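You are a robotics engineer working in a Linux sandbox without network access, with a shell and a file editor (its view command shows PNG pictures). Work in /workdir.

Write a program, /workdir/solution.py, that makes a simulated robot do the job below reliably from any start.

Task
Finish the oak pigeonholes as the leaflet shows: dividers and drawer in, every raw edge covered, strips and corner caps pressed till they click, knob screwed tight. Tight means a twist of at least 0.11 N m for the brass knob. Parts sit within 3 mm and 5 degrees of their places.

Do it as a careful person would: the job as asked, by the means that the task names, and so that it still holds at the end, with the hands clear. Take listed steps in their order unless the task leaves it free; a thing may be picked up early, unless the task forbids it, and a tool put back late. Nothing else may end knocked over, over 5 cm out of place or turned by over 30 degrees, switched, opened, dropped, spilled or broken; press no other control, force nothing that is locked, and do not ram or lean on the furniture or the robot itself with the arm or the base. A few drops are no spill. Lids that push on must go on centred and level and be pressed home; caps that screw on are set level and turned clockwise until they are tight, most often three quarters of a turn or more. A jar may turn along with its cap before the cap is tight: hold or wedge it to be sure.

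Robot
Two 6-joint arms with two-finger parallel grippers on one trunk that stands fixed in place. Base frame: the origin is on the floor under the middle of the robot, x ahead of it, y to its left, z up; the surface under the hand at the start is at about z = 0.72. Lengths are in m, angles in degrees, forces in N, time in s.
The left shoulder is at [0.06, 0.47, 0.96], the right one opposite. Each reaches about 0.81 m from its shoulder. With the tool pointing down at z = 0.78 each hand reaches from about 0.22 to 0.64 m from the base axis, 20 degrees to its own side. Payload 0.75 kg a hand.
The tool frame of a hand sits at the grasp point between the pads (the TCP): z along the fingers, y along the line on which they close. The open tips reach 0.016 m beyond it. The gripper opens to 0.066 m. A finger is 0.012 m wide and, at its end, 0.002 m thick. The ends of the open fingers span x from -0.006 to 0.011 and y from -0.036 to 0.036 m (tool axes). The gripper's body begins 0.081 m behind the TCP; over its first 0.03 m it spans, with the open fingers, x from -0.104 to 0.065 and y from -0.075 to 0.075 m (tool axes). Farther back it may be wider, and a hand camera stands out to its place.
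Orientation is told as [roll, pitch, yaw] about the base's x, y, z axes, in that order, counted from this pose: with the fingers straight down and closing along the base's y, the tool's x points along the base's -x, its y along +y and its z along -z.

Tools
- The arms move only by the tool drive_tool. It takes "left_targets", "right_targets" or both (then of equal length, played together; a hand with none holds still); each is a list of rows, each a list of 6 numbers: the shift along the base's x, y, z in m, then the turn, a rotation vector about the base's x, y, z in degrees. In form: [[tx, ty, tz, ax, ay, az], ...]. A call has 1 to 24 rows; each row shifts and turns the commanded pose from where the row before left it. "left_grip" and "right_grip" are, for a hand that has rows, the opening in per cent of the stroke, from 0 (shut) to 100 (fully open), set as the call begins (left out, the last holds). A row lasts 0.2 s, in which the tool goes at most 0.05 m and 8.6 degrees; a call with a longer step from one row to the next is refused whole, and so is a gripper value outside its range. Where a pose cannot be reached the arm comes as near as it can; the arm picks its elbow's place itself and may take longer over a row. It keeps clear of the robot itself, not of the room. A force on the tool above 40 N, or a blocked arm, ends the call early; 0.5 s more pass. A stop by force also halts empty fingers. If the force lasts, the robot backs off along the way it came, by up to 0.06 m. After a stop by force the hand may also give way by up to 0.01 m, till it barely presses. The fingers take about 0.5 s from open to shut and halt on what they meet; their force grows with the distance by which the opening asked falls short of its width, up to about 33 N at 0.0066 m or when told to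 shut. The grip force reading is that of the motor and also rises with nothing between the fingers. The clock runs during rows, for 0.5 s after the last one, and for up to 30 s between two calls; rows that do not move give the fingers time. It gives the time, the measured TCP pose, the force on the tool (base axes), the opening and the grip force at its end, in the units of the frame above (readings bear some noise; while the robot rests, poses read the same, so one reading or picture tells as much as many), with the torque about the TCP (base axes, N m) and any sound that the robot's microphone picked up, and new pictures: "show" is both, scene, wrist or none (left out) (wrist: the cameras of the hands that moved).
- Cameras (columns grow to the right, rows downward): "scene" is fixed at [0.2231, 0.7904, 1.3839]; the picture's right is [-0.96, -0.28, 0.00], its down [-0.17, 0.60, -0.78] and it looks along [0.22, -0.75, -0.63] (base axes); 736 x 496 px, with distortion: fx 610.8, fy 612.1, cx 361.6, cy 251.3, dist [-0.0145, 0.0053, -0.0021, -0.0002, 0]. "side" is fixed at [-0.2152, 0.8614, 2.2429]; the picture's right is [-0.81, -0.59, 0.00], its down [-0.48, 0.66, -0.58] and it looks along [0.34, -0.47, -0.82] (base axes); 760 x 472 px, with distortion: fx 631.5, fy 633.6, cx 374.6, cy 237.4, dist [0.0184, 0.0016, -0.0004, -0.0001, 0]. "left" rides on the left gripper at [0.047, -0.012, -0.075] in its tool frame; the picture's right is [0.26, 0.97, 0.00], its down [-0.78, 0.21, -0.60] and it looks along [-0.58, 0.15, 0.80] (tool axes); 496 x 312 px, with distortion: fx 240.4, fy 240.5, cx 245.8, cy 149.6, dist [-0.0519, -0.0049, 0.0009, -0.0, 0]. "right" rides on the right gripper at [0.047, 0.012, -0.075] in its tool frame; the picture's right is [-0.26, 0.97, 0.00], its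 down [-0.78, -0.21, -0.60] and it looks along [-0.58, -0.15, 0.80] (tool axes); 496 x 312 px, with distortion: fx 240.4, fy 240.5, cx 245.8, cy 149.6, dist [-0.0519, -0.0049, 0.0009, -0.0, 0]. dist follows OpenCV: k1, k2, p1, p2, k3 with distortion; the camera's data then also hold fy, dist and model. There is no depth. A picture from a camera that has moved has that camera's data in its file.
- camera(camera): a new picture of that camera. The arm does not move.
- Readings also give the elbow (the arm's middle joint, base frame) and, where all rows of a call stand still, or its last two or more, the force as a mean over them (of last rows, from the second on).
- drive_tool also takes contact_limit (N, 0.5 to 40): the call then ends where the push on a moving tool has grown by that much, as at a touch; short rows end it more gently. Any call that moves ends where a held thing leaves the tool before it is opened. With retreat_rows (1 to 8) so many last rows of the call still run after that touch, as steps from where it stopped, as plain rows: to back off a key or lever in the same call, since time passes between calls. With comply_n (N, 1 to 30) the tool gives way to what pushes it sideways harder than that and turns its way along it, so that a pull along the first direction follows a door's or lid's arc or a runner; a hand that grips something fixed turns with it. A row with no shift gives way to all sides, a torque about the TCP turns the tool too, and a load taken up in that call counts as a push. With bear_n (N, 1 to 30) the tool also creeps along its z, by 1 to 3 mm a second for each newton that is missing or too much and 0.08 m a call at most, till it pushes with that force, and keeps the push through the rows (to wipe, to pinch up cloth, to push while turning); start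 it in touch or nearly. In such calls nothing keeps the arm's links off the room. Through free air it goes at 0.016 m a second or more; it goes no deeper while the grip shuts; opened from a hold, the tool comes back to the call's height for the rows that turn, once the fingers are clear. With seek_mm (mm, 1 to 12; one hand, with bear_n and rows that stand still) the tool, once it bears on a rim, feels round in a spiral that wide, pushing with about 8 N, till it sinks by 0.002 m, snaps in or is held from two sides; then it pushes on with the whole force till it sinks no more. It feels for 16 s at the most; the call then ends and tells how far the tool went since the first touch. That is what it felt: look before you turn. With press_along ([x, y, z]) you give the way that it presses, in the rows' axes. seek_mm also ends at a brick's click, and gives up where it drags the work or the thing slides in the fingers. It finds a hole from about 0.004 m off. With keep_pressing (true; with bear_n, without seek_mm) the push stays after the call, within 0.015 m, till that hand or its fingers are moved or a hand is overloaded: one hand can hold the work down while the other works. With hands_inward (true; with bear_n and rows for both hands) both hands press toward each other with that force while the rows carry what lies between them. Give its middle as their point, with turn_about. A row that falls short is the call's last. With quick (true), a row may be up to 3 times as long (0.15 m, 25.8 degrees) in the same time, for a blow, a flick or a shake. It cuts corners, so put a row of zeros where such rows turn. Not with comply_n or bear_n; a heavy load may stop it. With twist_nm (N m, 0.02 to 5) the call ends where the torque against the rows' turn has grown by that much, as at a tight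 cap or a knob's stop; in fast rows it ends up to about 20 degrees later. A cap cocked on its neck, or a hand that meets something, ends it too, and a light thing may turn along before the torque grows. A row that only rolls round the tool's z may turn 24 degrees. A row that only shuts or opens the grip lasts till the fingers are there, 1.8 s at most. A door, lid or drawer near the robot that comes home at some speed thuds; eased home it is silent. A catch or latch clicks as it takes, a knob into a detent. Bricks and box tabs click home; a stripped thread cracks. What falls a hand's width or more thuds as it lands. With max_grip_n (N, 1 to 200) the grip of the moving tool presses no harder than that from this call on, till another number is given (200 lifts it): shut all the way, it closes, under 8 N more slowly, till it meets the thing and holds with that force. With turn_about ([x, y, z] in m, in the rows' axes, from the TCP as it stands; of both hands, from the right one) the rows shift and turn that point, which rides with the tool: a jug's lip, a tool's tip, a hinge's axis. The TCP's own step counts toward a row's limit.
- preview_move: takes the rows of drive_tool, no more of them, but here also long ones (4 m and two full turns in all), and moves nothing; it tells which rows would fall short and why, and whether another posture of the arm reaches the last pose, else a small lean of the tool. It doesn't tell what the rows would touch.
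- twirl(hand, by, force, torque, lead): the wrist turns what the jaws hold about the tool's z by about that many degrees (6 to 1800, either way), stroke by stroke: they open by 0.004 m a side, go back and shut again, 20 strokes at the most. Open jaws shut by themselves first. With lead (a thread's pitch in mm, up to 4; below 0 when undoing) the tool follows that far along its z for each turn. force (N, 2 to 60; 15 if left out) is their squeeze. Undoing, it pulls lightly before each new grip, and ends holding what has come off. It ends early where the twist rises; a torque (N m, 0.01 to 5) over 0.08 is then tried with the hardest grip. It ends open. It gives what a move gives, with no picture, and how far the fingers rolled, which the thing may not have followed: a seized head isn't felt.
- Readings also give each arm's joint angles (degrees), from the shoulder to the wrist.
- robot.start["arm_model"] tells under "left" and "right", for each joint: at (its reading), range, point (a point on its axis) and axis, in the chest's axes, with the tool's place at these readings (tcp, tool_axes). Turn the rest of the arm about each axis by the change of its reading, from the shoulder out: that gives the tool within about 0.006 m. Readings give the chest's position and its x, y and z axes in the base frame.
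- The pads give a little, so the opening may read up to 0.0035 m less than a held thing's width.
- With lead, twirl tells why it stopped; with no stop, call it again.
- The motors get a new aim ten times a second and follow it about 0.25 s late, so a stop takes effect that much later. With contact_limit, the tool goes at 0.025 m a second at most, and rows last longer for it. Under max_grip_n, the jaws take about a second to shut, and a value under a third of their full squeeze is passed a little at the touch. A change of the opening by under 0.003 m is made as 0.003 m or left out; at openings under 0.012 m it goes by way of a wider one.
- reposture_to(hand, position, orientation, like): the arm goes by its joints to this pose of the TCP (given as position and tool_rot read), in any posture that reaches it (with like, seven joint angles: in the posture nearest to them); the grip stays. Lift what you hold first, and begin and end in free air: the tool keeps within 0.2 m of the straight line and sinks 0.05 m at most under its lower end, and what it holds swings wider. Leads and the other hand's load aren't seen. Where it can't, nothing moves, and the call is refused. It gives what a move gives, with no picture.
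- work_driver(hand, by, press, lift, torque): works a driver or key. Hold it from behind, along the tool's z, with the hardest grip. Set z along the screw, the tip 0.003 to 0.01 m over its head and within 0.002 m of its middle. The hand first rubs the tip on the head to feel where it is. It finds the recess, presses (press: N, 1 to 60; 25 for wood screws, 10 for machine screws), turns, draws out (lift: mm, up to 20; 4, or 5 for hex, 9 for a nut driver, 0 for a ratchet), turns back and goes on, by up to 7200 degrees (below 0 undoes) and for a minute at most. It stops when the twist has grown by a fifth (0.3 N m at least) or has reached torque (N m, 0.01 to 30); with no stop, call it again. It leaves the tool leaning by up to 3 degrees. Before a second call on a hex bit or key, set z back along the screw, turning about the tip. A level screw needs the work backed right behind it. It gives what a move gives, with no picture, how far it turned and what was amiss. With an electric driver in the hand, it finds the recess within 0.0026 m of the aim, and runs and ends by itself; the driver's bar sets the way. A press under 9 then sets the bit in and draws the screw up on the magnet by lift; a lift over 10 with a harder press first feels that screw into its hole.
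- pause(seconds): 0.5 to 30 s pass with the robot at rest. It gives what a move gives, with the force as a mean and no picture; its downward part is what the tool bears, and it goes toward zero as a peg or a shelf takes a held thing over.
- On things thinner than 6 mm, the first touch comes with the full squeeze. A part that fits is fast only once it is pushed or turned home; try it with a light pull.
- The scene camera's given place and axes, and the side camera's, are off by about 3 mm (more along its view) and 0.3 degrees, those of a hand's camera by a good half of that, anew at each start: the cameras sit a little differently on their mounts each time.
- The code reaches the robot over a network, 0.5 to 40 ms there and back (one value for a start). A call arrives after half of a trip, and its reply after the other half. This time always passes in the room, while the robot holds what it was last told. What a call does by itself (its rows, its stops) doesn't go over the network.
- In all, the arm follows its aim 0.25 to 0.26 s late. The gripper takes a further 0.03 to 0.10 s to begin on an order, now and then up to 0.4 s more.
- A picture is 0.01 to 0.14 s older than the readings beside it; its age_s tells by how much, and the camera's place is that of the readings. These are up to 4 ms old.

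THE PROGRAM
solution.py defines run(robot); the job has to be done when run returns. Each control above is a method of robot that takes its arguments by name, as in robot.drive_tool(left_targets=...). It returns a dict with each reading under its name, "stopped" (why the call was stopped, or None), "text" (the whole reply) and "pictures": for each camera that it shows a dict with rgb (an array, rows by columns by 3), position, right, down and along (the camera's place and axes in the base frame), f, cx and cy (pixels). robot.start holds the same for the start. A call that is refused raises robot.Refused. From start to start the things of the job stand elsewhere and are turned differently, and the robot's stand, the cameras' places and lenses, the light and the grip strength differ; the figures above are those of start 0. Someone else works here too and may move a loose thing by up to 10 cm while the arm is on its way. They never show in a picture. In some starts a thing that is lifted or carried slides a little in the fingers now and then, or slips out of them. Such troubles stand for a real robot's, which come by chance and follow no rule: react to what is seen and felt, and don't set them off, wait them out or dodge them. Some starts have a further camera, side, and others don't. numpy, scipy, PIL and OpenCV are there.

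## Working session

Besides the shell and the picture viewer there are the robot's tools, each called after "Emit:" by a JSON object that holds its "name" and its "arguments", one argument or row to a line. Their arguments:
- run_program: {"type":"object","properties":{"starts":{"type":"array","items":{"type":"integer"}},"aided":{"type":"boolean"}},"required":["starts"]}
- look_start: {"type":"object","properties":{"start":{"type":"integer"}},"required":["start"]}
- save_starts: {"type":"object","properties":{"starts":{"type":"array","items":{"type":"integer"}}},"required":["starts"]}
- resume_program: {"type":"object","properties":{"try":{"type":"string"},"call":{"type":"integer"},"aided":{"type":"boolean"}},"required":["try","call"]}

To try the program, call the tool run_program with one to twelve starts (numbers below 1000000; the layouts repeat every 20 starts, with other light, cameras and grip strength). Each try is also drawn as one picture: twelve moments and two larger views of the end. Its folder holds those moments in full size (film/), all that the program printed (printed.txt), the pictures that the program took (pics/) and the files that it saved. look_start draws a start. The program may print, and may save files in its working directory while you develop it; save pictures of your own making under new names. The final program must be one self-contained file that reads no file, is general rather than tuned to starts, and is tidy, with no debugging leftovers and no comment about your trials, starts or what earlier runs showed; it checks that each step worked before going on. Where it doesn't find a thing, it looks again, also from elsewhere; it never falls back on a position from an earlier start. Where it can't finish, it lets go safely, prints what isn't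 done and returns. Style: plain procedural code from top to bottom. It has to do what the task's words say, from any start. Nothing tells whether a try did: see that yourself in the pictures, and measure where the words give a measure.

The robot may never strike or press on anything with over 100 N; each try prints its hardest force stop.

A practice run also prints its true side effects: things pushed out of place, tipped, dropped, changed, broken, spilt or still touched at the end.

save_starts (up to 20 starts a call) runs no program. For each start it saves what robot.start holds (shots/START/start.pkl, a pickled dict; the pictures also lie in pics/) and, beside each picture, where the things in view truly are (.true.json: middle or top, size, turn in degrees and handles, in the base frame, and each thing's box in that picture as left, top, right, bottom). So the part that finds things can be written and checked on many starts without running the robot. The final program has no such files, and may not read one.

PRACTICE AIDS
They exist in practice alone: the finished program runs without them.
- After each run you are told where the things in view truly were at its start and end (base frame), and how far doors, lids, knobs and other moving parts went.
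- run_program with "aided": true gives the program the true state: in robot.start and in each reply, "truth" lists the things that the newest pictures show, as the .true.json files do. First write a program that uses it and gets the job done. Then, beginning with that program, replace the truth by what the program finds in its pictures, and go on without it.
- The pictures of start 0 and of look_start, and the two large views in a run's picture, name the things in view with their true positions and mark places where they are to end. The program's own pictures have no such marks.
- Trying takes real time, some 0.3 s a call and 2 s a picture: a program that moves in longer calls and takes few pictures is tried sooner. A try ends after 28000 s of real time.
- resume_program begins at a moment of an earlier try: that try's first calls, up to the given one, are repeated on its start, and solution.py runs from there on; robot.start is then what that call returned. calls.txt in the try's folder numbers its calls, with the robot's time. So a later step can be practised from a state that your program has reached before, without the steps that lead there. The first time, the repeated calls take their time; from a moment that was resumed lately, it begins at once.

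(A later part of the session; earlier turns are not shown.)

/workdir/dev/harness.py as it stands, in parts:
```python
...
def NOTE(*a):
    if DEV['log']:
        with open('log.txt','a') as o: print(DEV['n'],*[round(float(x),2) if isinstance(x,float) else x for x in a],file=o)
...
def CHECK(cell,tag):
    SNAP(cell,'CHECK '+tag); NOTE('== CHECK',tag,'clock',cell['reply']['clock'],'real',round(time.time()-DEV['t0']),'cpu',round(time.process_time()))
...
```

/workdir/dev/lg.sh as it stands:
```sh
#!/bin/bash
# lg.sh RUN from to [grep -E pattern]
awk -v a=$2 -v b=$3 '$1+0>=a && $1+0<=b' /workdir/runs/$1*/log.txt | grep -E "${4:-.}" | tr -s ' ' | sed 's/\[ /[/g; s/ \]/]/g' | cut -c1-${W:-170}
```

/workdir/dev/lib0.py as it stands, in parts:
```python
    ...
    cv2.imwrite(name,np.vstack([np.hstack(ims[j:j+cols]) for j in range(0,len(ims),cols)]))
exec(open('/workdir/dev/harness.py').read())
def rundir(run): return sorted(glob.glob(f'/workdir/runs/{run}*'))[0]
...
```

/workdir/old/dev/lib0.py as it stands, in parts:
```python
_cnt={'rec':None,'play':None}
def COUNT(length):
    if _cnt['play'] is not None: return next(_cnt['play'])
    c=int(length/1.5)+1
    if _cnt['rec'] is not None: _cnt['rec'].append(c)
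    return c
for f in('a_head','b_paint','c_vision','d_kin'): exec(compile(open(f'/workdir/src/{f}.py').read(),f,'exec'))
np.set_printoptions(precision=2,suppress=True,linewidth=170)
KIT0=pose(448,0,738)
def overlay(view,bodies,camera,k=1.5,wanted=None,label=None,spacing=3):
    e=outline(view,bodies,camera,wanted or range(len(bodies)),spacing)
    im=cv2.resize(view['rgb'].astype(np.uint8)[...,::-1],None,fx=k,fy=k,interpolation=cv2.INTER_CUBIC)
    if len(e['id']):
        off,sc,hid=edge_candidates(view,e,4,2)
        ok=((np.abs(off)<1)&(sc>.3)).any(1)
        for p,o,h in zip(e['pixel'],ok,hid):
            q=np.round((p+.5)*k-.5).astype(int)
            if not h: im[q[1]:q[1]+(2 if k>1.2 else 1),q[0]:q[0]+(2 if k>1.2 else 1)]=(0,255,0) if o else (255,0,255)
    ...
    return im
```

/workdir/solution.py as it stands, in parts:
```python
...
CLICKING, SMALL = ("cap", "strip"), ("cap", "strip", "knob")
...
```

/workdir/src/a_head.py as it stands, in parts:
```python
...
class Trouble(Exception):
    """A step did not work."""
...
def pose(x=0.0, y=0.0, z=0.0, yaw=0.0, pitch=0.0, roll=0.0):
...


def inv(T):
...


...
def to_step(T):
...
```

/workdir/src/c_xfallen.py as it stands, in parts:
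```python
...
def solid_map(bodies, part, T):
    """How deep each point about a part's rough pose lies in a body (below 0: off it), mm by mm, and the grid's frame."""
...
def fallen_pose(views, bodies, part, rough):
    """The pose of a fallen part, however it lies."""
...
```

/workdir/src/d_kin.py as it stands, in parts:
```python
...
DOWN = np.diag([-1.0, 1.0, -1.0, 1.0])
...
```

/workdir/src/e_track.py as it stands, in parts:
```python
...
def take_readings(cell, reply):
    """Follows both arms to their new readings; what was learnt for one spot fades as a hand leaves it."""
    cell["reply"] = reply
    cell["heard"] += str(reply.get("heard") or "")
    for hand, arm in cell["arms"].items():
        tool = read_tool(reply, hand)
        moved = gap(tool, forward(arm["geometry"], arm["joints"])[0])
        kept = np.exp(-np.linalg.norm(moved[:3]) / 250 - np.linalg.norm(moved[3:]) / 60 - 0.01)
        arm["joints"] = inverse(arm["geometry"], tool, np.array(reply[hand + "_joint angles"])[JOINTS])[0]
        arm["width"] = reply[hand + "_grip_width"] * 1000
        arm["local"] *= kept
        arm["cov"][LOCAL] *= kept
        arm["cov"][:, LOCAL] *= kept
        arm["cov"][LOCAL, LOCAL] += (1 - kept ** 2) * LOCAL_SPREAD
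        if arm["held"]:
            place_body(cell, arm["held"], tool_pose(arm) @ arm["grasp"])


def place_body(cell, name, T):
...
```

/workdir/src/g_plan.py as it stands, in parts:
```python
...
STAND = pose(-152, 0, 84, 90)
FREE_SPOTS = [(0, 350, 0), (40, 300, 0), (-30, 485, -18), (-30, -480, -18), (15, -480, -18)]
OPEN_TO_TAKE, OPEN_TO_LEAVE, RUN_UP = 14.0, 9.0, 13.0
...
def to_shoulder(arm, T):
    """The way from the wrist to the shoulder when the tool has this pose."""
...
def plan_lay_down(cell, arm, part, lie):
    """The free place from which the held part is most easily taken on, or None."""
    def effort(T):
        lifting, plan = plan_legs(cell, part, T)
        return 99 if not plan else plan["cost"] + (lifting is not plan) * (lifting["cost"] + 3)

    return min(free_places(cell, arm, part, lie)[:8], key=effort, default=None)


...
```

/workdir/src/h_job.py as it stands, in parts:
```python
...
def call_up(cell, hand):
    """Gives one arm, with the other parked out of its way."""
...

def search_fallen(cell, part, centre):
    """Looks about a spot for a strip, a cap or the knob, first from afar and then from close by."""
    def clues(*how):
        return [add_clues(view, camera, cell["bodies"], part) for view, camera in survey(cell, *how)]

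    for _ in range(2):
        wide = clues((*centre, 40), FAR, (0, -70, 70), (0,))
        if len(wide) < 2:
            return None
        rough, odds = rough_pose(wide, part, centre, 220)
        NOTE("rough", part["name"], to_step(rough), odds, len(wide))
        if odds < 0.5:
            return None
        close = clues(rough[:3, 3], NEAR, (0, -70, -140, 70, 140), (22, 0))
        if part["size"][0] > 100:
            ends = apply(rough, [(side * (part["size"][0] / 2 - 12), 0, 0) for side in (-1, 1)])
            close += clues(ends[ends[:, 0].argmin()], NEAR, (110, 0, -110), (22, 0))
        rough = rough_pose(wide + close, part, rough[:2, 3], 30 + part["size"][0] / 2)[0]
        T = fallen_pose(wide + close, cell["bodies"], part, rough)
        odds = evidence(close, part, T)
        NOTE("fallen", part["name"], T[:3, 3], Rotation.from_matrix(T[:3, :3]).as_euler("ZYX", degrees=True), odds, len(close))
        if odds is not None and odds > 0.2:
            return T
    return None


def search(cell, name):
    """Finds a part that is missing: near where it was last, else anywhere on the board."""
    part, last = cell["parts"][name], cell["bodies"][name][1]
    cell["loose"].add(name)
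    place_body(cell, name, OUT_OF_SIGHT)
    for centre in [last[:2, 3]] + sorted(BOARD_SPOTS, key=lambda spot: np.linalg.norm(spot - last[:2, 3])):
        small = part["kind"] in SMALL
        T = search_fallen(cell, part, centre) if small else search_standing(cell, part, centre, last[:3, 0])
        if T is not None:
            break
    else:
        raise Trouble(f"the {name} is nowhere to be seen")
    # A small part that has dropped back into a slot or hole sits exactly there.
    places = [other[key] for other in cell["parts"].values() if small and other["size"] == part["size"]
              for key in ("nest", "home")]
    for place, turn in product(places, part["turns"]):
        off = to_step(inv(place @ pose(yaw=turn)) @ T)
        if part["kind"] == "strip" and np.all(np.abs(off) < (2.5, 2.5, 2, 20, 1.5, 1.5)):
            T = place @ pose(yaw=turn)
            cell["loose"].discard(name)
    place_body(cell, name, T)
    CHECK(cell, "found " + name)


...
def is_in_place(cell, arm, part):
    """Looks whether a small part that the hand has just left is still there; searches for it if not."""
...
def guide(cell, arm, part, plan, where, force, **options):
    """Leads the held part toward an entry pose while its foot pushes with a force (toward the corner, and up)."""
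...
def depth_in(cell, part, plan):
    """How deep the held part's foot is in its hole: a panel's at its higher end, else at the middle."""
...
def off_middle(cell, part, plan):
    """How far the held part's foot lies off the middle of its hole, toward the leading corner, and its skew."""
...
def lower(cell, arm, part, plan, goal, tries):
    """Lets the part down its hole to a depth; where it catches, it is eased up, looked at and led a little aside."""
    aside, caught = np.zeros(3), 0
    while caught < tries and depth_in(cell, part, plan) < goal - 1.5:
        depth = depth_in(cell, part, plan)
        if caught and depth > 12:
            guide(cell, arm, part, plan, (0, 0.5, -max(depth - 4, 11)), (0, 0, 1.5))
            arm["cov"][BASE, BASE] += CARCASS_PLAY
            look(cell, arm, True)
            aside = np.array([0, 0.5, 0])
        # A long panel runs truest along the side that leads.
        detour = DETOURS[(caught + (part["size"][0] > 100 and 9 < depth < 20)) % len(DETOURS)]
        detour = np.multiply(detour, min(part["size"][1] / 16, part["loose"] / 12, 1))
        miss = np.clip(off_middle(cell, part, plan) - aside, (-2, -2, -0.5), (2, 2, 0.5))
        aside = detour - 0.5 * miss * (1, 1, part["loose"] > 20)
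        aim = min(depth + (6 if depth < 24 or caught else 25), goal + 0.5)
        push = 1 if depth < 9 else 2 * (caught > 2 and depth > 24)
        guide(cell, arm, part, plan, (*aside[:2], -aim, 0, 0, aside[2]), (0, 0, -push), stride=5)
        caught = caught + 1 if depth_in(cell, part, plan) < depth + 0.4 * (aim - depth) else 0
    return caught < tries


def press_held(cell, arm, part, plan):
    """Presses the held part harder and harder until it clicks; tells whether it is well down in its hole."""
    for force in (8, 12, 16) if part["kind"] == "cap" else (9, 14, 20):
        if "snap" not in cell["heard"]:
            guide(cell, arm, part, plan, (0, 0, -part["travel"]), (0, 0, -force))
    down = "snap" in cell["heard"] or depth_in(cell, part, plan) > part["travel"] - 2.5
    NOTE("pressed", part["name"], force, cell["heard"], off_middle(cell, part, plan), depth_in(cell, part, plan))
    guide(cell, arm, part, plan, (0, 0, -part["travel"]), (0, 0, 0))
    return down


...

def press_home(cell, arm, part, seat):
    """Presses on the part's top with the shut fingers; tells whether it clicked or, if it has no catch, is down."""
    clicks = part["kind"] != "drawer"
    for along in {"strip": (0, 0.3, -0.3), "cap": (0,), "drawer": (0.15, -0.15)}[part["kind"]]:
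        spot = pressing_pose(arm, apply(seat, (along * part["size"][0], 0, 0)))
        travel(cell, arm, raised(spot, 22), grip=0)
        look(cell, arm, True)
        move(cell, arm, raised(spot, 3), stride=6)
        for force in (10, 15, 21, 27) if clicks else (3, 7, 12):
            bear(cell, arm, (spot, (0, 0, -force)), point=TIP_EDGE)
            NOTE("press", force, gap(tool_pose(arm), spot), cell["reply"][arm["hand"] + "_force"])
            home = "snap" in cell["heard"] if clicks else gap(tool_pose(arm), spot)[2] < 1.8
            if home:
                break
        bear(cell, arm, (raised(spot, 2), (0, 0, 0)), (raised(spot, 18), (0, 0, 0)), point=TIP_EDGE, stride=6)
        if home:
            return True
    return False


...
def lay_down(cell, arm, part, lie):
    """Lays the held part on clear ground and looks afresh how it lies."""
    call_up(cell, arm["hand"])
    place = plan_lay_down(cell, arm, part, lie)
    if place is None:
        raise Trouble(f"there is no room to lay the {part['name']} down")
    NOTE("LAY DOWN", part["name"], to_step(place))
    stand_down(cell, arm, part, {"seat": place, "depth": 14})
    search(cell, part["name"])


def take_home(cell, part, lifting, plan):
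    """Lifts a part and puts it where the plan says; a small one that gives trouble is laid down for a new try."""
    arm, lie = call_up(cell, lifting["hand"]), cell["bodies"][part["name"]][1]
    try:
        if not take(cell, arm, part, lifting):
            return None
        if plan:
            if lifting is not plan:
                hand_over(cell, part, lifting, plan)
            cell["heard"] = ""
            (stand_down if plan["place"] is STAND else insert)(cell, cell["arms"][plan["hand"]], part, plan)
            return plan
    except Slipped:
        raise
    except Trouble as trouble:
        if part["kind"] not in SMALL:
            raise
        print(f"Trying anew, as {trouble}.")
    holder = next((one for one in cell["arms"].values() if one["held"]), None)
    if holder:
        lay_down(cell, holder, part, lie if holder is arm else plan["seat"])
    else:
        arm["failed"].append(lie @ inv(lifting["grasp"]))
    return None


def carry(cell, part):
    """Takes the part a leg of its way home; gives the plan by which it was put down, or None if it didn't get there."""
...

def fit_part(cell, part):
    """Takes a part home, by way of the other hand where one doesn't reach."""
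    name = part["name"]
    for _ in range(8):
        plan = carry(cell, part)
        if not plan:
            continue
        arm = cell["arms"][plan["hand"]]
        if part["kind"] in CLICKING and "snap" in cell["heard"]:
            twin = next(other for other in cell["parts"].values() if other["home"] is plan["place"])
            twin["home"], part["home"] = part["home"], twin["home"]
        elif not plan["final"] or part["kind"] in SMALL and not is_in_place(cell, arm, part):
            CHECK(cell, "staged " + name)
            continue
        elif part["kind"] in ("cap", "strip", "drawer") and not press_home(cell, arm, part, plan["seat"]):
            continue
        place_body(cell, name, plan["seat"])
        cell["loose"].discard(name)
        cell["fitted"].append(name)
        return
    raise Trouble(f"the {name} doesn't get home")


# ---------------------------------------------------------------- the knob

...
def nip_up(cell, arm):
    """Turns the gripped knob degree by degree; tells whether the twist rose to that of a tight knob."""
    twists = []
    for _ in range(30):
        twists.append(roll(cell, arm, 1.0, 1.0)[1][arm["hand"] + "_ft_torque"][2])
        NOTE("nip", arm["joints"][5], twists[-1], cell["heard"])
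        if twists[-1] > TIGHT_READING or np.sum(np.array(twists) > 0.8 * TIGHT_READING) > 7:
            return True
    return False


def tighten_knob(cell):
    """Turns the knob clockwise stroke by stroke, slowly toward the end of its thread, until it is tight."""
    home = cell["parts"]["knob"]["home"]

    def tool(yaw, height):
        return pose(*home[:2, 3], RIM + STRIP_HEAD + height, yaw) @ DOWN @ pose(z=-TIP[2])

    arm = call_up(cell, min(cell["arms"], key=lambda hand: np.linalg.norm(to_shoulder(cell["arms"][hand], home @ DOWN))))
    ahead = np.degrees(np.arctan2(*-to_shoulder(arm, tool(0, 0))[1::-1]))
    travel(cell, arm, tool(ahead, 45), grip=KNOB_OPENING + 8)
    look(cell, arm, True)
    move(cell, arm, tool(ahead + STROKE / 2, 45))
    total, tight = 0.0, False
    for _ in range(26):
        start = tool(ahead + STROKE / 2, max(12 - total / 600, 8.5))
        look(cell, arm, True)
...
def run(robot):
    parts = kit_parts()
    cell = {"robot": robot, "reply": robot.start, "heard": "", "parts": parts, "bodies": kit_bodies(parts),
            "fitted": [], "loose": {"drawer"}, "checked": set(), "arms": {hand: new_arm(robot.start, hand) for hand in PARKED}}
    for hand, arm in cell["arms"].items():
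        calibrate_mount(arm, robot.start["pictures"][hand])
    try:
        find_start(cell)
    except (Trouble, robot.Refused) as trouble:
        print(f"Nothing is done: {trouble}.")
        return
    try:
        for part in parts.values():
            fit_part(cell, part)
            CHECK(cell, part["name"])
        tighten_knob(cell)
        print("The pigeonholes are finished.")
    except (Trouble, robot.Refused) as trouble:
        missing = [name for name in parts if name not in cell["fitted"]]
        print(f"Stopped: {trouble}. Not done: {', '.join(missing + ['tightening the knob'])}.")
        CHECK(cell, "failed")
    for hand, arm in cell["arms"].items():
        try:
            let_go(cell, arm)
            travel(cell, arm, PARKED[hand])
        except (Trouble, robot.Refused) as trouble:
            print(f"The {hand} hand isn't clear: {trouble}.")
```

```bash
cd /workdir; W=150 dev/lg.sh 041_start83 485 720 | grep -v -E " (hand|move|see|guide) " | cut -c1-130; echo; W=150 dev/lg.sh 041_start82 530 562 | grep -v -E " (hand|move|see) "; echo;  W=150 dev/lg.sh 041_start88 392 412 | grep -v -E " (hand|move|see) "
```

```text
488 rocked left wall strip 0.42 [0.4 -0.22 0.4] 6.15
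492 pressed left wall strip 20 [0.02 0.75 0.51] 6.12
496 shows left wall strip -0.03
502 rough left wall strip [5. 138.45 90. 0. 0. 0.] 2.6887434 3
519 fits -0.505:178 -0.497:-179 -0.483:-35 -0.482:48 -0.474:-43 -0.468:55 -0.430:29 -0.371:-113
519 fits -0.493:176 -0.492:178 -0.485:-34 -0.466:47 -0.465:47 -0.464:-42 -0.462:54
519 fits -0.487:178 -0.485:178 -0.484:-35
519 fallen left wall strip [-0.28 142.52 90.66] [0.2 0.32 177.88] 0.44 8
519 == CHECK found left wall strip clock 884.9 real 1738 cpu 112
519 == CHECK staged left wall strip clock 884.9 real 1738 cpu 112
519 PLAN left wall strip ('left', 180, 0, 36, 3.8) 1.15 ('right', 6.4, 0, 35, -7, 0) False
522 shows left wall strip 0.82
524 shows left wall strip 0.77
528 grip left wall strip 14.9 of 16.0 [0.37 -0.48 0.53 0.1 -0.13 0.07]
531 held [-0.97 0.42 -0.11 -1.37 -0.44 0.31] 58 58 | far [-0.28 0.38 0.07 -0.07 -1.35 0.51] 52 52 
531 meet 0.67 [-60. 0. 250. 76.66 62.23 -40.2]
533 held [-0.07 0.52 0.26 -1.26 -0.14 0.14] 38 50 | far [-0.28 0.41 0.13 -0.21 -0.94 0.34] 32 43 
535 offered [0.21 -1.1 -1. -0.07 1.01 -0.15] 37 49
537 offered [0.02 -0.43 -0.51 0.03 0.13 0.38] 30 47
540 taken over 14.6 [-0.39 -0.77 -0.47 -0.1 -0.1 -0.18]
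544 held [1.48 -0.11 1.3 1.19 -0.35 -0.93] 39 42 | far [2.45 -0.37 1.34 0.63 0.01 -0.36] 44 48 
546 held [2.1 -0.41 1.6 1.12 0.03 -0.76] 39 47 | far [1.66 -0.49 2.26 0.24 -0.01 -0.21] 43 53 
548 held [2.01 -0.45 1.51 1.12 0.07 -0.68] 41 47 | far [1.47 -0.61 2.28 0.55 0.06 -0.24] 47 52 
557 rocked left wall strip 5.13 [0.25 -0.15 -0.39] 8.03
559 rocked left wall strip 8.89 [0.45 -2.46 -0.04] 8.1
561 rocked left wall strip 5.44 [0.57 0.78 -0.23] 8.31
564 held [0.25 0.23 0.17 0.53 0.03 0.37] 37 41 | far [1.17 -0.59 1.89 0.66 -1.02 -0.24] 49 52 
573 rocked left wall strip 3.02 [1.5 -1.1 -0.55] 6.67
575 rocked left wall strip 3.19 [1.66 -1.43 -0.54] 6.92
577 rocked left wall strip 3.83 [1.53 -0.84 -0.21] 6.76
580 held [0.87 -0.39 1.1 1.71 -1.09 -1.31] 42 44 | far [0.83 -0.7 1.81 0.47 -1.46 -0.55] 50 56 
589 rocked left wall strip 2.92 [1.78 -0.01 -0.25] 8.09
591 rocked left wall strip 2.74 [1.67 -0.63 -0.35] 8.0
594 == CHECK staged left wall strip clock 1047.9 real 2066 cpu 127
594 PLAN left wall strip ('left', 6.4, 0, 15, 0, 0) 0.61 ('left', 6.4, 0, 15, 0, 0) True
603 grip left wall strip 14.9 of 16 [0.99 -0.94 -0.39 0.07 -0.29 -0.08]
606 held [0.08 0.29 0.11 0.14 0.03 0.98] 54 63 | far [0.21 0.4 1.34 -0.08 -0.63 0.91] 43 47 
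608 held [0.06 0.16 0.1 0.02 0.05 0.58] 27 67 | far [0.01 0.14 0.48 -0.03 -0.06 0.53] 29 68 
617 rocked left wall strip 3.03 [-0.2 -0.32 0.96] 5.73
619 rocked left wall strip 1.25 [-0.33 2.23 1.09] 5.94
623 pressed left wall strip 20 [-0.35 2.09 1.04] 6.42
627 shows left wall strip 0.19
633 rough left wall strip [4.95 148.33 91.88 0.02 -1.4 1.4] 2.6212106 3
650 fits -0.280:-179 -0.273:-36 -0.249:-42 -0.239:47 -0.230:84 -0.209:159 -0.147:-135 -0.119:-1
650 fits -0.308:-178 -0.305:-177 -0.289:-39 -0.287:-39 -0.264:48 -0.253:-157 -0.248:77
650 fits -0.311:-180 -0.311:-180 -0.289:-38
650 fallen left wall strip [-0.18 144.72 90.01] [1.69 -0.1 -179.88] 0.22 8
650 == CHECK found left wall strip clock 1163.5 real 2331 cpu 175
650 == CHECK staged left wall strip clock 1163.5 real 2331 cpu 175
650 PLAN left wall strip ('left', 180, 0, 36, 3.8) 1.18 ('right', 6.4, 0, 35, -7, 0) False
653 shows left wall strip 0.76
655 shows left wall strip 0.77
660 grip left wall strip 14.9 of 16.0 [-1.15 0.05 -0.22 -0.01 0.36 0.26]
663 held [-0.62 0.53 0.92 -2.17 -0.38 0.46] 67 68 | far [0.37 -0.71 -2.93 1.06 2.74 -0.42] 53 58 
663 meet 0.71 [-60. 0. 250. 76.66 62.23 -40.2]
665 held [0. 0.38 0.57 -1.9 -0.17 0.29] 33 49 | far [-0.32 0.3 0.71 -0.42 -1.13 0.53] 31 47 
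667 offered [0.3 -1.02 -1.07 -0.05 -0.89 -0.48] 43 53
669 offered [0.07 -0.46 -0.21 -0.01 0.12 -0.22] 29 36
673 taken over 14.6 [-0.68 -0.37 -0.83 -0.12 -0.01 -0.13]
677 held [0.51 1. 0.45 -0.01 0.03 0.45] 36 43 | far [4.22 -0.5 2.42 0.74 -2.3 -1.24] 47 48 
679 held [0.06 -0.12 0.17 0.06 -0.08 -0.54] 26 56 | far [2.28 -0.64 3.68 0.44 -2.47 -0.81] 54 56 SLID
681 held [-0.08 -0.03 0.09 0.21 -0.18 -0.15] 48 52 | far [-0.57 0.15 -0.11 0.26 -1.05 -0.54] 51 54 
690 rocked left wall strip 1.46 [0.32 -0.09 -0.05] 7.04
693 == CHECK staged left wall strip clock 1270.1 real 2529 cpu 188
693 PLAN left wall strip ('left', 6.4, 0, 15, 0, 0) 0.61 ('left', 6.4, 0, 15, 0, 0) True
702 grip left wall strip 14.9 of 16 [-0.08 -0. -0.69 -0.19 -0.09 0.24]
705 held [-0.14 0.32 -0.04 -0.18 -0.1 0.46] 46 48 | far [-0.01 0.38 0.36 -0.1 -0.45 0.49] 45 48 
707 held [-0.19 0.32 -0.18 0.1 -0.05 0.21] 28 61 | far [-0.22 0.22 -0.93 -0.02 0.29 0.23] 30 67 
716 rocked left wall strip 0.7 [0.3 -0.23 0.27] 5.08
720 pressed left wall strip 20 [0.11 0.28 0.65] 5.96

531 held [-0.4 0.03 -0.14 0.41 -0.08 -0.03] 32 47 | far [-0.38 -0.01 0.1 0.25 -0.65 -0.11] 39 53 
533 held [-0.36 0.06 -0.2 0.06 -0.06 0.21] 28 28 | far [-0.39 -0.03 0.18 0.28 -0.73 -0.05] 38 38 
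535 guide [-7. -2.2 -2. 1. 1.] [-5.45 4.19 -0.06 -19.77 6.62 1.08] [-0.4, -0.5, 3.5]
536 guide [-7. 1. -3.8 1. 1.] [-5.52 4.96 -0.1 -19.85 6.32 1.01] [8.0, 5.1, 1.4]
537 guide [-7. 0.5 -5.6 1. 0.] [-5.16 0.79 -1.63 -0.08 6.3 0.09] [-5.1, -5.0, 3.0]
538 guide [-7. -1.2 -5.6 1. 0.] [-4.97 0. -1.55 0.09 6.4 0.32] [-7.0, -5.0, 4.4]
539 guide [2. 0.3 -5.6 0.8 0.] [1.3 -1.61 -1.93 0.01 5.3 -0.28] [-3.1, -7.1, 4.6]
540 guide [1.5 0. -5.4 0. 0.] [0.84 0.74 -4.88 0.04 -0.16 -0.13] [7.9, 5.5, 1.3]
541 guide [1. 2.3 -5.4] [0.66 1.18 -5.25 -0.16 -0.37 -0.08] [10.2, 4.4, -1.1]
542 guide [1. -2.3 -5.4] [1.03 -0.41 -5.41 0.31 0.04 0.32] [-5.0, -3.4, 5.5]
542 rocked right divider strip 1.47 [1.02 -0.34 0.32] 5.41
543 guide [0. 0. -5.4] [-0.55 0.97 -5.17 -0.19 -0.27 0.32] [8.6, 7.0, -0.2]
544 guide [0. 0. -6.] [-0.66 0.75 -5.27 -0.29 -0.28 0.31] [1.5, 0.8, 14.7]
545 guide [0. 0. -6.] [-0.65 0.77 -5.27 -0.2 -0.27 0.32] [-2.3, -3.1, 18.3]
546 *** drive_tool ['heard: snap']
546 guide [0. 0. -6.] [-0.77 0.28 -7.49 -0.1 -0.17 0.32] [1.2, -0.6, 24.8]
546 pressed right divider strip 20 snap [-0.72 0.25 0.32] 7.49
547 *** drive_tool ['heard: pop']
547 guide [0. 0. -6.] [-0.58 0.66 -7.24 0.08 0.13 0.46] [-4.6, -4.0, 1.5]
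549 == CHECK right divider strip clock 901.6 real 1765 cpu 78
549 PLAN left divider strip ('right', 6.4, 0, 15, 0, 0) 4.03 ('right', 6.4, 0, 15, 0, 0) False
557 grip left divider strip 10.9 of 12 [0.43 -0.39 -0.63 0.06 -0.22 0.07]
560 held [0.13 -0.14 0.15 0.69 -0.03 -0.04] 22 53 | far [-1.28 -0.08 0.25 0.4 -0.46 -0.11] 34 56 
562 held [-0.43 -0.09 -0.17 0.49 -0.09 -0.02] 22 45 | far [-0.52 -0.04 -0.52 0.29 -0.65 -0.09] 26 51 

392 guide [-7. 1. -3.8 1. 1.] [-7.47 5.34 0.67 -19.95 2.37 -0.11] [2.5, 0.2, 6.5]
393 guide [-7. 0.5 -5.6 1. 0.] [-6.93 0.7 -0.76 -0.08 2.57 0.1] [-3.8, -7.1, 3.0]
394 guide [-7. -1.2 -5.6 1. 0.] [-6.68 -0.49 -0.88 0.12 2.78 0.15] [-2.5, -0.5, 5.1]
395 guide [2. 0.3 -5.6 0.8 0.] [-0.29 -0.04 -4.11 0.19 2.44 -0.17] [-5.5, -12.5, 2.3]
396 guide [1.5 0. -5.4 0. 0.] [-0.43 -0.19 -4.76 0.24 0.86 0.02] [4.6, 4.8, 1.9]
397 guide [1. 2.3 -5.4] [-0.77 -0.07 -4.85 0.03 0.55 -0.13] [7.7, 5.7, -1.7]
398 guide [1. -2.3 -5.4] [-0.14 -0.79 -5.16 0.24 0.96 0.] [-8.9, -10.9, 5.7]
398 rocked near strip 0.67 [-0.37 -0.73 0.] 5.15
399 guide [0. 0. -5.4] [-0.39 -0.47 -4.97 0.13 0.66 -0.05] [4.0, 3.9, -1.3]
400 guide [0. 0. -6.] [-0.29 -0.5 -5.32 0.04 0.85 -0.07] [-3.9, -7.6, 16.6]
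401 guide [0. 0. -6.] [-0.27 -0.62 -5.39 -0.06 0.86 -0.06] [-1.9, -4.1, 19.7]
402 *** drive_tool ['heard: snap']
402 guide [0. 0. -6.] [-0.67 -0.44 -6.45 -0.15 0.95 -0.05] [-1.4, -3.7, 25.0]
402 pressed near strip 20 snap [-0.9 -0.48 -0.05] 6.45
403 *** drive_tool ['heard: pop']
403 guide [0. 0. -6.] [-0.77 -0.24 -6.25 -0.15 0.95 -0.05] [0.7, -0.3, 5.5]
404 *** drive_tool ['heard: snap']
405 == CHECK near strip clock 680.0 real 1323 cpu 54
405 PLAN right wall strip ('right', 6.4, 0, 0, 0, 0) 0.09 ('right', 6.4, 0, 0, 0, 0) True
```

```bash
cd /workdir; cat src/c_xfallen.py; for s in 78 79 80 81 82 83 84 85 86 87 88 89; do echo "$s: $(grep -h ' shows ' runs/041_start$s/log.txt | awk '{printf "%s%s%s:%s ", substr($3,1,1),substr($4,1,1),substr($5,1,1),$NF}')"; done
```

```text
# ---------------------------------------------------------------- finding a part that has fallen

HUE_AXES = np.array([(0.33, 0.34, 0.33), (1.0, -1.6, 0.6), (0.0, 1.0, -1.0)]).T
HUES = np.log(COLOURS + 6) @ HUE_AXES
HUE_SPREAD = (0.35, 0.035, 0.16)
LOOKS = {"veneer": (HUES[STRIP] - (0.2, 0, -0.03), (0.45, 0.04, 0.18)),
         "brass": (HUES[BRASS], (0.7, 0.16, 0.35))}
SHADING, FACETS, SINKING, TOPPLING = 0.35, 0.15, 0.1, 0.035
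COMPASS = np.array([pose(yaw=yaw)[:3, 0] for yaw in range(0, 360, 15)])
HEAD = pose(z=-5)


def add_clues(view, camera, bodies, part):
    """Adds to a view how much more each pixel looks like the part than like the drawing (-1 to 1)."""
    look = "veneer" if part["kind"] == "strip" else "brass"
    rows, columns = np.mgrid[0.5:view["size"][1]:2, 0.5:view["size"][0]:2]
    maps = cast(bodies, camera, rays_of(view, np.c_[columns.ravel(), rows.ravel()]))
    depth, drawn = (cv2.resize(one.reshape(rows.shape).astype(np.float32), view["size"], interpolation=cv2.INTER_NEAREST)
                    for one in maps[:2])
    drawn, free = drawn.astype(int), view["robot"] == 0
    hue = np.log(cv2.GaussianBlur(view["rgb"], (0, 0), 0.8) + 6) @ HUE_AXES
    plain = free & np.isin(drawn, (BOARD, RAW))
    hue -= np.median((hue - HUES[drawn])[plain], 0)
    usual = HUES.copy()
    for paint in np.flatnonzero(np.bincount(drawn[free]) > 2500):
        usual[paint] = np.median(hue[free & (drawn == paint)], 0)
    alien = np.sum(((hue - usual[drawn]) / HUE_SPREAD) ** 2, 2)
    unlike = np.sum(((hue - LOOKS[look][0]) / LOOKS[look][1]) ** 2, 2)
    same = np.isin(drawn, (*VENEERS, FRONT) if look == "veneer" else BRASSES) | (drawn == NOTHING)
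    odds = np.tanh((np.where(same, np.minimum(unlike, 8), np.minimum(alien, 11) - 1) - unlike) / 6)
    return {**view, "camera": camera, "depth": depth, "odds": (odds * free).astype(np.float32), "light": hue[..., 0],
            "alike": free & (unlike < 8)}


def odds_at(views, points):
    """The summed odds of the views that can see each point."""
    total = 0
    for view in views:
        local = apply(inv(view["camera"]), points.reshape(-1, 3))
        pixels = project(view, local)
        seen = in_frame(view, pixels, 1) & (local[:, 2] > 15) & (local[:, 2] < sample(view["depth"], pixels) + 2)
        total = total + seen * sample(view["odds"], pixels)
    return total.reshape(points.shape[:-1])


def rough_pose(views, part, centre, reach):
    """The pose of the middle of a fallen part's head, with x along a strip, and the mean odds there."""
    grid = np.moveaxis(np.mgrid[-reach:reach:4, -reach:reach:4, -14:130:4], 0, -1) + (*centre[:2], 0)
    odds = ndimage.uniform_filter(odds_at(views, grid), 3 if part["kind"] != "strip" else 1).ravel()
    grid, length = grid.reshape(-1, 3), part["size"][0]
    if part["kind"] != "strip":
        return pose(*grid[odds.argmax()]), odds.max()
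    ends = np.random.default_rng(0).choice(grid[np.argsort(-odds)[:int(3 * length)]], (2, 2000))
    ways = ends[1] - ends[0] + (0.1, 0, 0)
    ways /= np.linalg.norm(ways, axis=1, keepdims=True)
    lines = ends[0][:, None] + ways[:, None] * np.arange(-length, length, 4)[:, None]
    odds = ndimage.uniform_filter1d(odds_at(views, lines), int(length / 4), axis=1, mode="constant")
    best, middle = np.unravel_index(odds.argmax(), odds.shape)
    x, y, z = ways[best]
    return pose(*lines[best, middle], np.degrees(np.arctan2(y, x)), -np.degrees(np.arcsin(z))), odds.max()


def patches(views, part, T, count):
    """Some rays of each view that pass near a part's rough pose, with their clues."""
    half = np.array([part["size"][0] / 2 + 16, 20, 20])
    found = []
    for view in views:
        pixels = np.random.default_rng(0).permutation(np.argwhere(view["robot"] == 0))
        rays = rays_of(view, pixels[:, ::-1].astype(float))
        local = inv(T) @ view["camera"]
        near, far = slabs(local[:3, 3], 1 / (rays @ local[:3, :3].T + 1e-9), -half, half)
        hit = np.flatnonzero((near.max(1) < far.min(1)) & (near.max(1) > 0))
        rows, columns = pixels[hit[:count]].T
        found.append({"camera": view["camera"], "rays": rays[hit[:count]], "weight": max(len(hit) / count, 1),
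                      **{key: view[key][rows, columns] for key in ("depth", "odds", "light", "alike")}})
    return found


def cover(clues, part, T):
    """Sums over the pixels that the part would cover at this pose: their number, their odds and how they fit its faces."""
    blocks = [(lo, hi, np.arange(3), cuts, radius) for lo, hi, _, cuts, radius in part["shape"]["blocks"]]
    drums = [(top, r, h, (3, 2), rounded) for top, r, h, paints, rounded in part["shape"]["drums"] if GREY not in paints]
    sums = np.array([1.0, 0.0, 0.0])
    for clue in clues:
        depth, face, _ = cast({"part": ({"blocks": blocks, "drums": drums}, T)}, clue["camera"], clue["rays"])
        seen = depth < clue["depth"] + 1
        face, light = face[seen & clue["alike"]], clue["light"][seen & clue["alike"]]
        shading = 0.0
        if len(face) > 20:
            # Each face is evenly lit, and differently from the next.
            shares, light = np.bincount(face) / len(face), light - light.mean()
            explained = np.sum((np.bincount(face, light) / len(face)) ** 2 / (shares + 1e-9)) / (light.var() + 0.01)
            shading = len(face) * (SHADING * explained - FACETS * (1 - shares @ shares))
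        sums += clue["weight"] * np.array([seen.sum(), clue["odds"][seen].sum(), shading])
    return sums


def solid_map(bodies, part, T):
    """How deep each point about a part's rough pose lies in a body (below 0: off it), mm by mm, and the grid's frame."""
    half = np.array([part["size"][0] // 2 + 24, 32, 32])
    frame, deepest = T @ pose(*-half), np.zeros((2 * half).astype(int))
    points = apply(frame, np.argwhere(deepest == 0))

    def inside(points, lo, hi):
        return np.minimum(points - lo, hi - points).min(1)

    for shape, place in bodies.values():
        local = apply(inv(place), points)
        least, most = local.min(0), local.max(0)
        for lo, hi, _, cuts, _ in shape["blocks"]:
            if np.all(lo < most) and np.all(hi > least):
                within = np.flatnonzero(inside(local, lo, hi) > 0)
                holes = [np.hypot(*(local[within] - top)[:, :2].T) - r for top, r, h, _, _ in shape["drums"] if not h]
                depths = [inside(local[within], lo, hi)] + [-inside(local[within], p, q) for p, q, _ in cuts] + holes
                deepest.flat[within] = np.maximum(deepest.flat[within], np.min(depths, 0))
    return deepest - np.maximum(ndimage.distance_transform_edt(deepest == 0) - 1, 0), frame


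def best_cover(clues, solids, part, T, area, stride, tries):
    """The pose near T at which the part covers most evidence, propped up on all sides and sunk into nothing."""
    turn = np.degrees(2 / part["size"][0])
    scale = stride * np.array([1, 1, 1, 7, turn, turn])
    shape = part["shape"]
    points = (shape["points"] - 0.3 * shape["radii"][:, None] * shape["faces"].sum(1))[shape["lottery"] < 300 / len(shape["points"])]

    def moved(step):
        return T @ HEAD @ from_step(step * scale) @ inv(HEAD)

    def loss(step):
        at = moved(step)
        sunk = ndimage.map_coordinates(solids[0], apply(inv(solids[1]) @ at, points).T, order=1, mode="nearest")
        beyond = COMPASS @ (apply(at, points) - (at @ HEAD)[:3, 3]).T > 0
        unpropped = np.where(beyond, -sunk, 99).min(1).max()
        unrest = SINKING * max(sunk.max() - 0.3, 0) + TOPPLING * max(unpropped - 0.3, 0)
        return unrest - cover(clues, part, at)[1:].sum() / area

    best = optimize.minimize(loss, np.zeros(6), method="Nelder-Mead",
                             options={"initial_simplex": np.eye(7, 6) - 0.15, "maxfev": tries, "adaptive": True})
    return best.fun, moved(best.x)


def fallen_pose(views, bodies, part, rough):
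    """The pose of a fallen part, however it lies."""
    if part["kind"] == "strip":
        lies = [pose(roll=roll) for roll in range(0, 360, 45)]
    else:
        lies = [pose(yaw=yaw, pitch=pitch) for pitch in (0, 55, 90, 180) for yaw in range(0, 360 if pitch % 180 else 90, 30)]
    fits = [(0, rough @ lie @ inv(HEAD)) for lie in lies]
    solids = solid_map(bodies, part, rough)
    for keep, rays, stride, tries in ((len(fits), 1000, 3.0, 110), (7, 2500, 2.0, 160), (3, 5000, 1.0, 200)):
        clues = patches(views, part, fits[0][1] @ HEAD, rays)
        area = cover(clues, part, fits[0][1])[0]
        fits = sorted((best_cover(clues, solids, part, T, area, stride, tries) for _, T in fits[:keep]), key=lambda fit: fit[0])
        NOTE("fits", *[f"{m:.3f}:{np.degrees(np.arctan2(T[2, 1] if part['kind'] == 'strip' else np.hypot(T[2, 0], T[2, 1]), T[2, 2])):.0f}" for m, T in fits[:8]])
    return fits[0][1]


def evidence(views, part, T):
    """The mean odds over the part's outline at this pose, or None if it is out of sight."""
    area, odds, _ = cover(patches(views, part, T @ HEAD, 4000), part, T)
    return odds / area if area > 100 else None

78: lws:-0.04 k0:0.86 
79: fs0:0.08 fs-:-0.21 mds:-0.91 
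80: fs0:0.43 ns0:0.72 lds:-0.95 k0:0.78 
81: k0:0.87 
82: ns0:0.83 k0:0.82 
83: ns0:0.7 lws:-0.03 lws:0.82 lws:0.77 lws:0.19 lws:0.76 lws:0.77 lds:-0.97 k0:0.83 
84: lds:-0.98 k0:0.84 
85: lds:-0.97 k0:0.85 
86: fs0:0.78 fs0:0.41 
87: k0:0.81 
88: k0:0.85 
89: k0:0.84 
```

```bash
cd /workdir; grep -l "pop" runs/*/log.txt | tr '\n' ' '; grep -h "heard:" runs/*/log.txt | sed 's/.*heard: //; s/\x27.*//' | sort | uniq -c; W=150 dev/lg.sh 041_start79 325 430 | grep -v -E " (hand|move|see) " | cut -c1-130; cat tmp/g6.py
```

```text
runs/041_start82/log.txt runs/041_start88/log.txt       2 pop
    436 snap
     55 thud
      1 thud, thud
325 guide [0. 0.8 -2.5 0. 1.] [-5.63 1.01 -3.79 0.07 -20.19 0.34] [2.5, -0.7, 2.8]
326 guide [0. 0.2 -5. 0. 0.] [-0.18 -0.05 -6.54 0.11 -0.3 0.05] [-3.1, 5.7, 2.1]
326 level near right cap 6.54
327 held [-0.52 -0.01 -0.12 -0.01 0.13 0.] 20 20 | far [-0.43 -0.02 -0.4 -0.02 0.52 0.01] 20 20 
327 entered near right cap 6.28
328 *** drive_tool ['heard: snap']
328 guide [0. 0. -8.] [-0.15 0.69 -7.64 0.08 -0.03 -0.1] [0.7, -3.1, 15.6]
328 pressed near right cap 16 snap [0.71 0.14 -0.1] 7.64
329 guide [0. 0. -8.] [-0.37 0.48 -7.63 0.08 -0.03 -0.2] [0.5, -1.0, 4.3]
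331 == CHECK near right cap clock 537.9 real 1056 cpu 42
331 PLAN far strip ('right', 6.4, 0, 40, -11, 0) 4.0 ('right', 6.4, 0, 40, -11, 0) True
340 grip far strip 14.7 of 16 [1.09 -0.52 0.42 0.1 -0.04 -0.14]
344 held [0.6 -0.05 0.44 0.1 -0.08 -0.21] 60 60 | far [0.56 -0.11 0.73 -0. -0.09 -0.16] 60 60 
346 held [0.6 -0.03 0.44 0.08 -0.07 -0.19] 60 60 | far [0.57 -0.1 0.74 -0.01 -0.09 -0.15] 60 60 
348 guide [-7. -2.2 -2. 1. 1.] [-7.68 4.2 1.13 -19.97 1.84 0.49] [-4.9, -2.5, 3.7]
349 guide [-7. 1. -3.8 1. 1.] [-7.74 6.18 0.36 -20.13 1.84 0.17] [8.6, 5.0, -1.3]
350 guide [-7. 0.5 -5.6 1. 0.] [-7.16 1.78 0.17 -0.42 1.92 0.01] [-7.0, -5.3, 5.7]
351 guide [-7. -1.2 -5.6 1. 0.] [-7.43 -0.78 -1.07 -0.35 2.03 0.17] [-1.6, -0.8, 4.5]
352 guide [2. 0.3 -5.6 0.8 0.] [-0.48 0.03 -5.43 0.04 1.66 -0.02] [-9.6, -9.2, 3.1]
353 guide [1.5 0. -5.4 0. 0.] [-0.69 0.03 -4.86 -0.74 0.16 -0.1] [11.4, 6.0, 0.9]
354 guide [1. 2.3 -5.4] [-0.85 0.24 -4.72 -0.74 0.06 -0.1] [12.6, 5.4, -2.7]
355 guide [1. -2.3 -5.4] [-0.45 -0.7 -5.42 -0.13 0.09 0.41] [-10.0, -6.7, 7.1]
355 rocked far strip 0.8 [-0.47 -0.74 0.41] 5.42
356 guide [0. 0. -5.4] [-1.52 -0.23 -5.18 -0.36 -0.03 -0.28] [9.0, 7.0, -1.8]
357 guide [0. 0. -6.] [-1.84 -0.26 -5.64 -0.96 -0.17 0.01] [10.0, 8.0, 13.0]
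358 guide [0. 0. -6.] [-1.78 -0.24 -6.07 -0.96 -0.07 0.11] [8.1, 6.3, 18.9]
359 guide [0. 0. -6.] [-2.2 -0.14 -7.59 -1.13 0.32 0.28] [-1.4, 1.3, 23.1]
359 pressed far strip 20 [-2.28 -0.42 0.28] 7.59
360 guide [0. 0. -6.] [-2.04 0.29 -6.59 -0.66 0.04 0.37] [-8.0, -2.6, 1.9]
363 shows far strip 0.08
369 rough far strip [104.82 0.06 92.75 -0.99 -1.01 -88.69] 2.6086614 3
387 fits -0.411:17 -0.397:-49 -0.395:24 -0.394:178 -0.386:-49 -0.386:-174 -0.376:70 -0.370:174
387 fits -0.395:15 -0.394:24 -0.385:-48 -0.383:-179 -0.382:-178 -0.381:-45 -0.362:68
387 fits -0.399:18 -0.398:22 -0.385:-48
387 fallen far strip [99.54 -0.14 102.39] [-90.16 0.02 18.08] 0.28 8
387 == CHECK found far strip clock 658.6 real 1277 cpu 89
387 == CHECK staged far strip clock 658.6 real 1277 cpu 89
387 PLAN far strip ('right', 6.4, 180, 40, -11, 180) 4.1 ('right', 6.4, 180, 40, -11, 180) True
391 shows far strip -0.21
397 rough far strip [99.55 -0.14 98. 0. 0. -89.95] 2.5876234 3
416 fits -0.558:-0 -0.504:-31 -0.484:-179 -0.473:30 -0.464:53 -0.458:-37 -0.386:-93 -0.358:157
416 fits -0.577:2 -0.510:-36 -0.502:20 -0.500:-37 -0.494:-178 -0.476:48 -0.408:-88
416 fits -0.576:1 -0.514:-34 -0.508:20
416 fallen far strip [101.99 -0.05 98.9] [-90.08 -0.15 0.57] 0.47 8
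416 == CHECK found far strip clock 774.0 real 1436 cpu 135
416 PLAN far strip ('right', 6.4, 180, 40, -21, 180) 5.01 ('right', 6.4, 180, 40, -21, 180) True
428 grip far strip 14.7 of 16 [0.14 0.18 -0.26 0.05 -0.12 -0.08]
import sys; sys.path.insert(0,'/workdir/dev'); sys.path.insert(0,'/workdir/tmp')
from lib0 import *
import lib0
from g2 import draw
from g3 import cases,views_of,found
from multiprocessing import Pool
def one(case):
    run,name,r,n=case; N=[]; lib0.NOTE=lambda *a: N.append(' '.join(a[1:]))
    V,c=views_of(*case); part=c['parts'][name]; t=time.time()
    l=[l for l in open(rundir(run)+'/log.txt') if l.startswith(f'{n} fallen')][0]; T0=np.array(l.split('[')[1].split(']')[0].split(),float)
    R=rough_pose(V,part,T0[:2],30+part['size'][0]/2)[0]
    T=fallen_pose(V,c['bodies'],part,R)
    pickle.dump((c,T),open(f'tmp/fit_{run}_{n}.pkl','wb'))
    txt=f"{run[-2:]}:{n} {name[-9:]} {T[:3,3].round()} ev {evidence(V[3:],part,T) or -9:.2f} t {time.time()-t:.0f} | {N[1].replace('-0.','')}"
    return txt,[draw(v,None,part,T,2,(40,26) if 'strip' in name else (34,34) if name=='knob' else (26,26)) for v in V[-5:]]
if __name__=='__main__':
    C=[]
    for a in sys.argv[2:]:
        run,_,n=a.partition(':')
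        for d in sorted(glob.glob(f'runs/{run}*')): C+=[c for c in cases([d[5:]]) if sys.argv[1] in c[1] and (not n or str(c[3]) in n.split(','))]
    ims=[]
    for c in C: views_of(*c) if not os.path.exists(f'/workdir/tmp/cache_{c[0]}_{c[3]}.pkl') else 0
    with Pool(2) as P:
        for txt,row in P.imap(one,C): print(txt,flush=True); ims+=row+[row[0]*0]*(5-len(row))
    grid(ims,10)
```

```bash
cd /workdir; python3 - <<'E'
g=open('src/g_plan.py').read(); h=open('src/h_job.py').read(); x=open('src/c_xfallen.py').read(); e=open('src/e_track.py').read()
def rep(s,a,b):
    assert s.count(a)==1,(s.count(a),a); return s.replace(a,b)
x=rep(x,'''def fallen_pose(views, bodies, part, rough):
    """The pose of a fallen part, however it lies."""''','''def fallen_pose(views, bodies, part, rough, places):
    """The pose of a fallen part, however it lies; it may also sit in one of the given places."""''')
x=rep(x,'''    solids = solid_map(bodies, part, rough)
''','''    fits += [(0, place) for place in places if np.linalg.norm(place[:3, 3] - rough[:3, 3]) < 20]
    solids = solid_map(bodies, part, rough)
''')
h=rep(h,'''def search_fallen(cell, part, centre):''','''def places_for(cell, part):
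    """The slots or holes that a small part fits into."""
    return [other[key] for other in cell["parts"].values() if other["size"] == part["size"] for key in ("nest", "home")]


def search_fallen(cell, part, centre):''')
h=rep(h,'fallen_pose(wide + close, cell["bodies"], part, rough)','fallen_pose(wide + close, cell["bodies"], part, rough, places_for(cell, part))')
h=rep(h,'''    # A small part that has dropped back into a slot or hole sits exactly there.
    places = [other[key] for other in cell["parts"].values() if small and other["size"] == part["size"]
              for key in ("nest", "home")]
    for place, turn in product(places, part["turns"]):
        off = to_step(inv(place @ pose(yaw=turn)) @ T)
        if part["kind"] == "strip" and np.all(np.abs(off) < (2.5, 2.5, 2, 20, 1.5, 1.5)):
''','''    # A strip that has dropped into a slot sits exactly there.
    for place, turn in product(places_for(cell, part) if part["kind"] == "strip" else (), part["turns"]):
        if np.all(np.abs(to_step(inv(place @ pose(yaw=turn)) @ T)) < (2.5, 2.5, 2, 20, 1.5, 1.5)):
''')
# clicks
e=rep(e,'''    cell["heard"] += str(reply.get("heard") or "")
''','''    heard = str(reply.get("heard") or "")
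    cell["clicks"] += heard.count("snap") - heard.count("pop")
''')
h=rep(h,'''def press_held(cell, arm, part, plan):''','''def has_clicked(cell):
    """Whether one more catch has taken than had before the part at hand was put in."""
    return cell["clicks"] > cell["clicks before"]


def press_held(cell, arm, part, plan):''')
h=rep(h,'''        if "snap" not in cell["heard"]:
''','''        if not has_clicked(cell):
''')
h=rep(h,'''    down = "snap" in cell["heard"] or depth_in(cell, part, plan) > part["travel"] - 2.5
    NOTE("pressed", part["name"], force, cell["heard"], off_middle(cell, part, plan), depth_in(cell, part, plan))
    guide(cell, arm, part, plan, (0, 0, -part["travel"]), (0, 0, 0))
    return down''','''    depth = depth_in(cell, part, plan)
    NOTE("pressed", part["name"], has_clicked(cell), off_middle(cell, part, plan), depth)
    guide(cell, arm, part, plan, (0, 0, -max(depth, part["travel"])), (0, 0, -2))
    return has_clicked(cell) or depth > part["travel"] - 2.5''')
h=rep(h,'''def press_home(cell, arm, part, seat):
    """Presses on the part's top with the shut fingers; tells whether it clicked or, if it has no catch, is down."""
    clicks = part["kind"] != "drawer"
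''','''def press_home(cell, hand, part, seat):
    """Presses on the part's top with the shut fingers; tells whether it clicked or, if it has no catch, is down."""
    arm, clicks = call_up(cell, hand), part["kind"] in CLICKING
''')
h=rep(h,'''home = "snap" in cell["heard"] if clicks else''','''home = has_clicked(cell) if clicks else''')
h=rep(h,'''            cell["heard"] = ""
''','''            cell["clicks before"] = cell["clicks"]
''')
h=rep(h,'''    place = plan_lay_down(cell, arm, part, lie)
    if place is None:
        raise Trouble(f"there is no room to lay the {part['name']} down")
''','''    place = plan_lay_down(cell, arm, part, lie)
''')
g=rep(g,'''    """The free place from which the held part is most easily taken on, or None."""''','''    """The free place from which the held part is most easily taken on, else the place where it lay."""''')
g=rep(g,'key=effort, default=None)','key=effort, default=lie)')
g=rep(g,'(15, -480, -18)]','(15, -480, -18), (90, -480, -18)]')
a=h.index('def fit_part'); b=h.index('# ---------------------------------------------------------------- the knob')
h=h[:a]+'''def is_home(cell, part, plan):
    """Makes sure of a part that has just been left in its place."""
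    if part["kind"] == "knob":
        return is_in_place(cell, cell["arms"][plan["hand"]], part)
    if part["kind"] == "divider" or press_home(cell, plan["hand"], part, plan["seat"]):
        return True
    if part["kind"] in SMALL:
        search(cell, part["name"])
    return False


def fit_part(cell, part):
    """Takes a part home, by way of the other hand where one doesn't reach."""
    name = part["name"]
    for _ in range(10):
        plan = carry(cell, part)
        if plan and part["kind"] in CLICKING and has_clicked(cell):
            twin = next(other for other in cell["parts"].values() if other["home"] is plan["place"])
            twin["home"], part["home"] = part["home"], twin["home"]
        elif not (plan and plan["final"] and is_home(cell, part, plan)):
            CHECK(cell, "staged " + name)
            continue
        place_body(cell, name, plan["seat"])
        cell["loose"].discard(name)
        cell["fitted"].append(name)
        return
    raise Trouble(f"the {name} doesn't get home")


def nearest_hand(cell, T):
    return min(cell["arms"], key=lambda hand: np.linalg.norm(to_shoulder(cell["arms"][hand], T @ DOWN)))


def press_popped(cell):
    """Presses the strips and caps once more if a catch was heard to let go again."""
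    clicking = [cell["parts"][name] for name in cell["fitted"] if cell["parts"][name]["kind"] in CLICKING]
    for part in reversed(clicking):
        if cell["clicks"] < len(clicking):
            cell["clicks before"] = cell["clicks"]
            press_home(cell, nearest_hand(cell, part["home"]), part, part["home"])
    if cell["clicks"] < len(clicking):
        print("A strip or cap may have come out of its catch.")


'''+h[b:]
h=rep(h,'''call_up(cell, min(cell["arms"], key=lambda hand: np.linalg.norm(to_shoulder(cell["arms"][hand], home @ DOWN))))''','call_up(cell, nearest_hand(cell, home))')
h=h.replace(', cell["heard"])',')')
h=rep(h,'"heard": "", ','"clicks": 0, "clicks before": 0, ')
h=rep(h,'''        for part in parts.values():
            fit_part(cell, part)
''','''        for part in parts.values():
            if part["kind"] == "drawer":
                press_popped(cell)
            fit_part(cell, part)
''')
open('src/g_plan.py','w').write(g); open('src/h_job.py','w').write(h); open('src/c_xfallen.py','w').write(x); open('src/e_track.py','w').write(e)
s=open('dev/harness.py').read().replace('"heard": "", ','"clicks": 0, "clicks before": 0, '); open('dev/harness.py','w').write(s)
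s=open('tmp/g6.py').read().replace("part,R)","part,R,places_for(c,part))"); open('tmp/g6.py','w').write(s)
E
grep -n '"heard"' src/*.py; time OMP_NUM_THREADS=1 python3 tmp/g6.py strip 041_start83 041_start78 041_start79 041_start86 041_start80
```

```text
src/e_track.py:43:    heard = str(reply.get("heard") or "")
83:519 all strip [  0. 143.  99.] ev 0.46 t 27 | 605:1 605:-1 492:-177 492:-179 488:180 483:34 464:-48
83:650 all strip [  0. 145.  90.] ev 0.22 t 27 | 311:178 310:179 295:35 293:35 276:-47 244:-84 236:-18
83:881 der strip [31. 95. 99.] ev 0.63 t 19 | 742:3 740:2 738:-2 618:-173 617:-174 614:-174 578:60
78:510 all strip [ -0. 142.  99.] ev 0.46 t 29 | 594:-0 492:-34 492:179 490:179 481:-42 476:49 476:48
79:387 far strip [102.  -0.  98.] ev 0.37 t 27 | 496:0 496:0 426:20 410:-178 408:-46 407:-177 386:71
79:416 far strip [102.   1.  99.] ev 0.48 t 26 | 589:-2 588:-1 517:34 517:33 508:178 507:178 507:178
79:752 der strip [-32.   0.  98.] ev 0.43 t 20 | 538:-1 536:-0 457:-179 450:-60 448:-59 424:54 378:28
86:347 far strip [ -20. -239.   17.] ev 0.54 t 31 | 599:-14 582:-20 555:99 551:97 528:50 526:165 482:-140
80:634 der strip [31. 96. 99.] ev 0.67 t 23 | 785:3 785:-3 785:4 664:-172 626:-79 626:-80 617:59
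real	2m52.929s
user	4m53.949s
sys	0m2.399s
```

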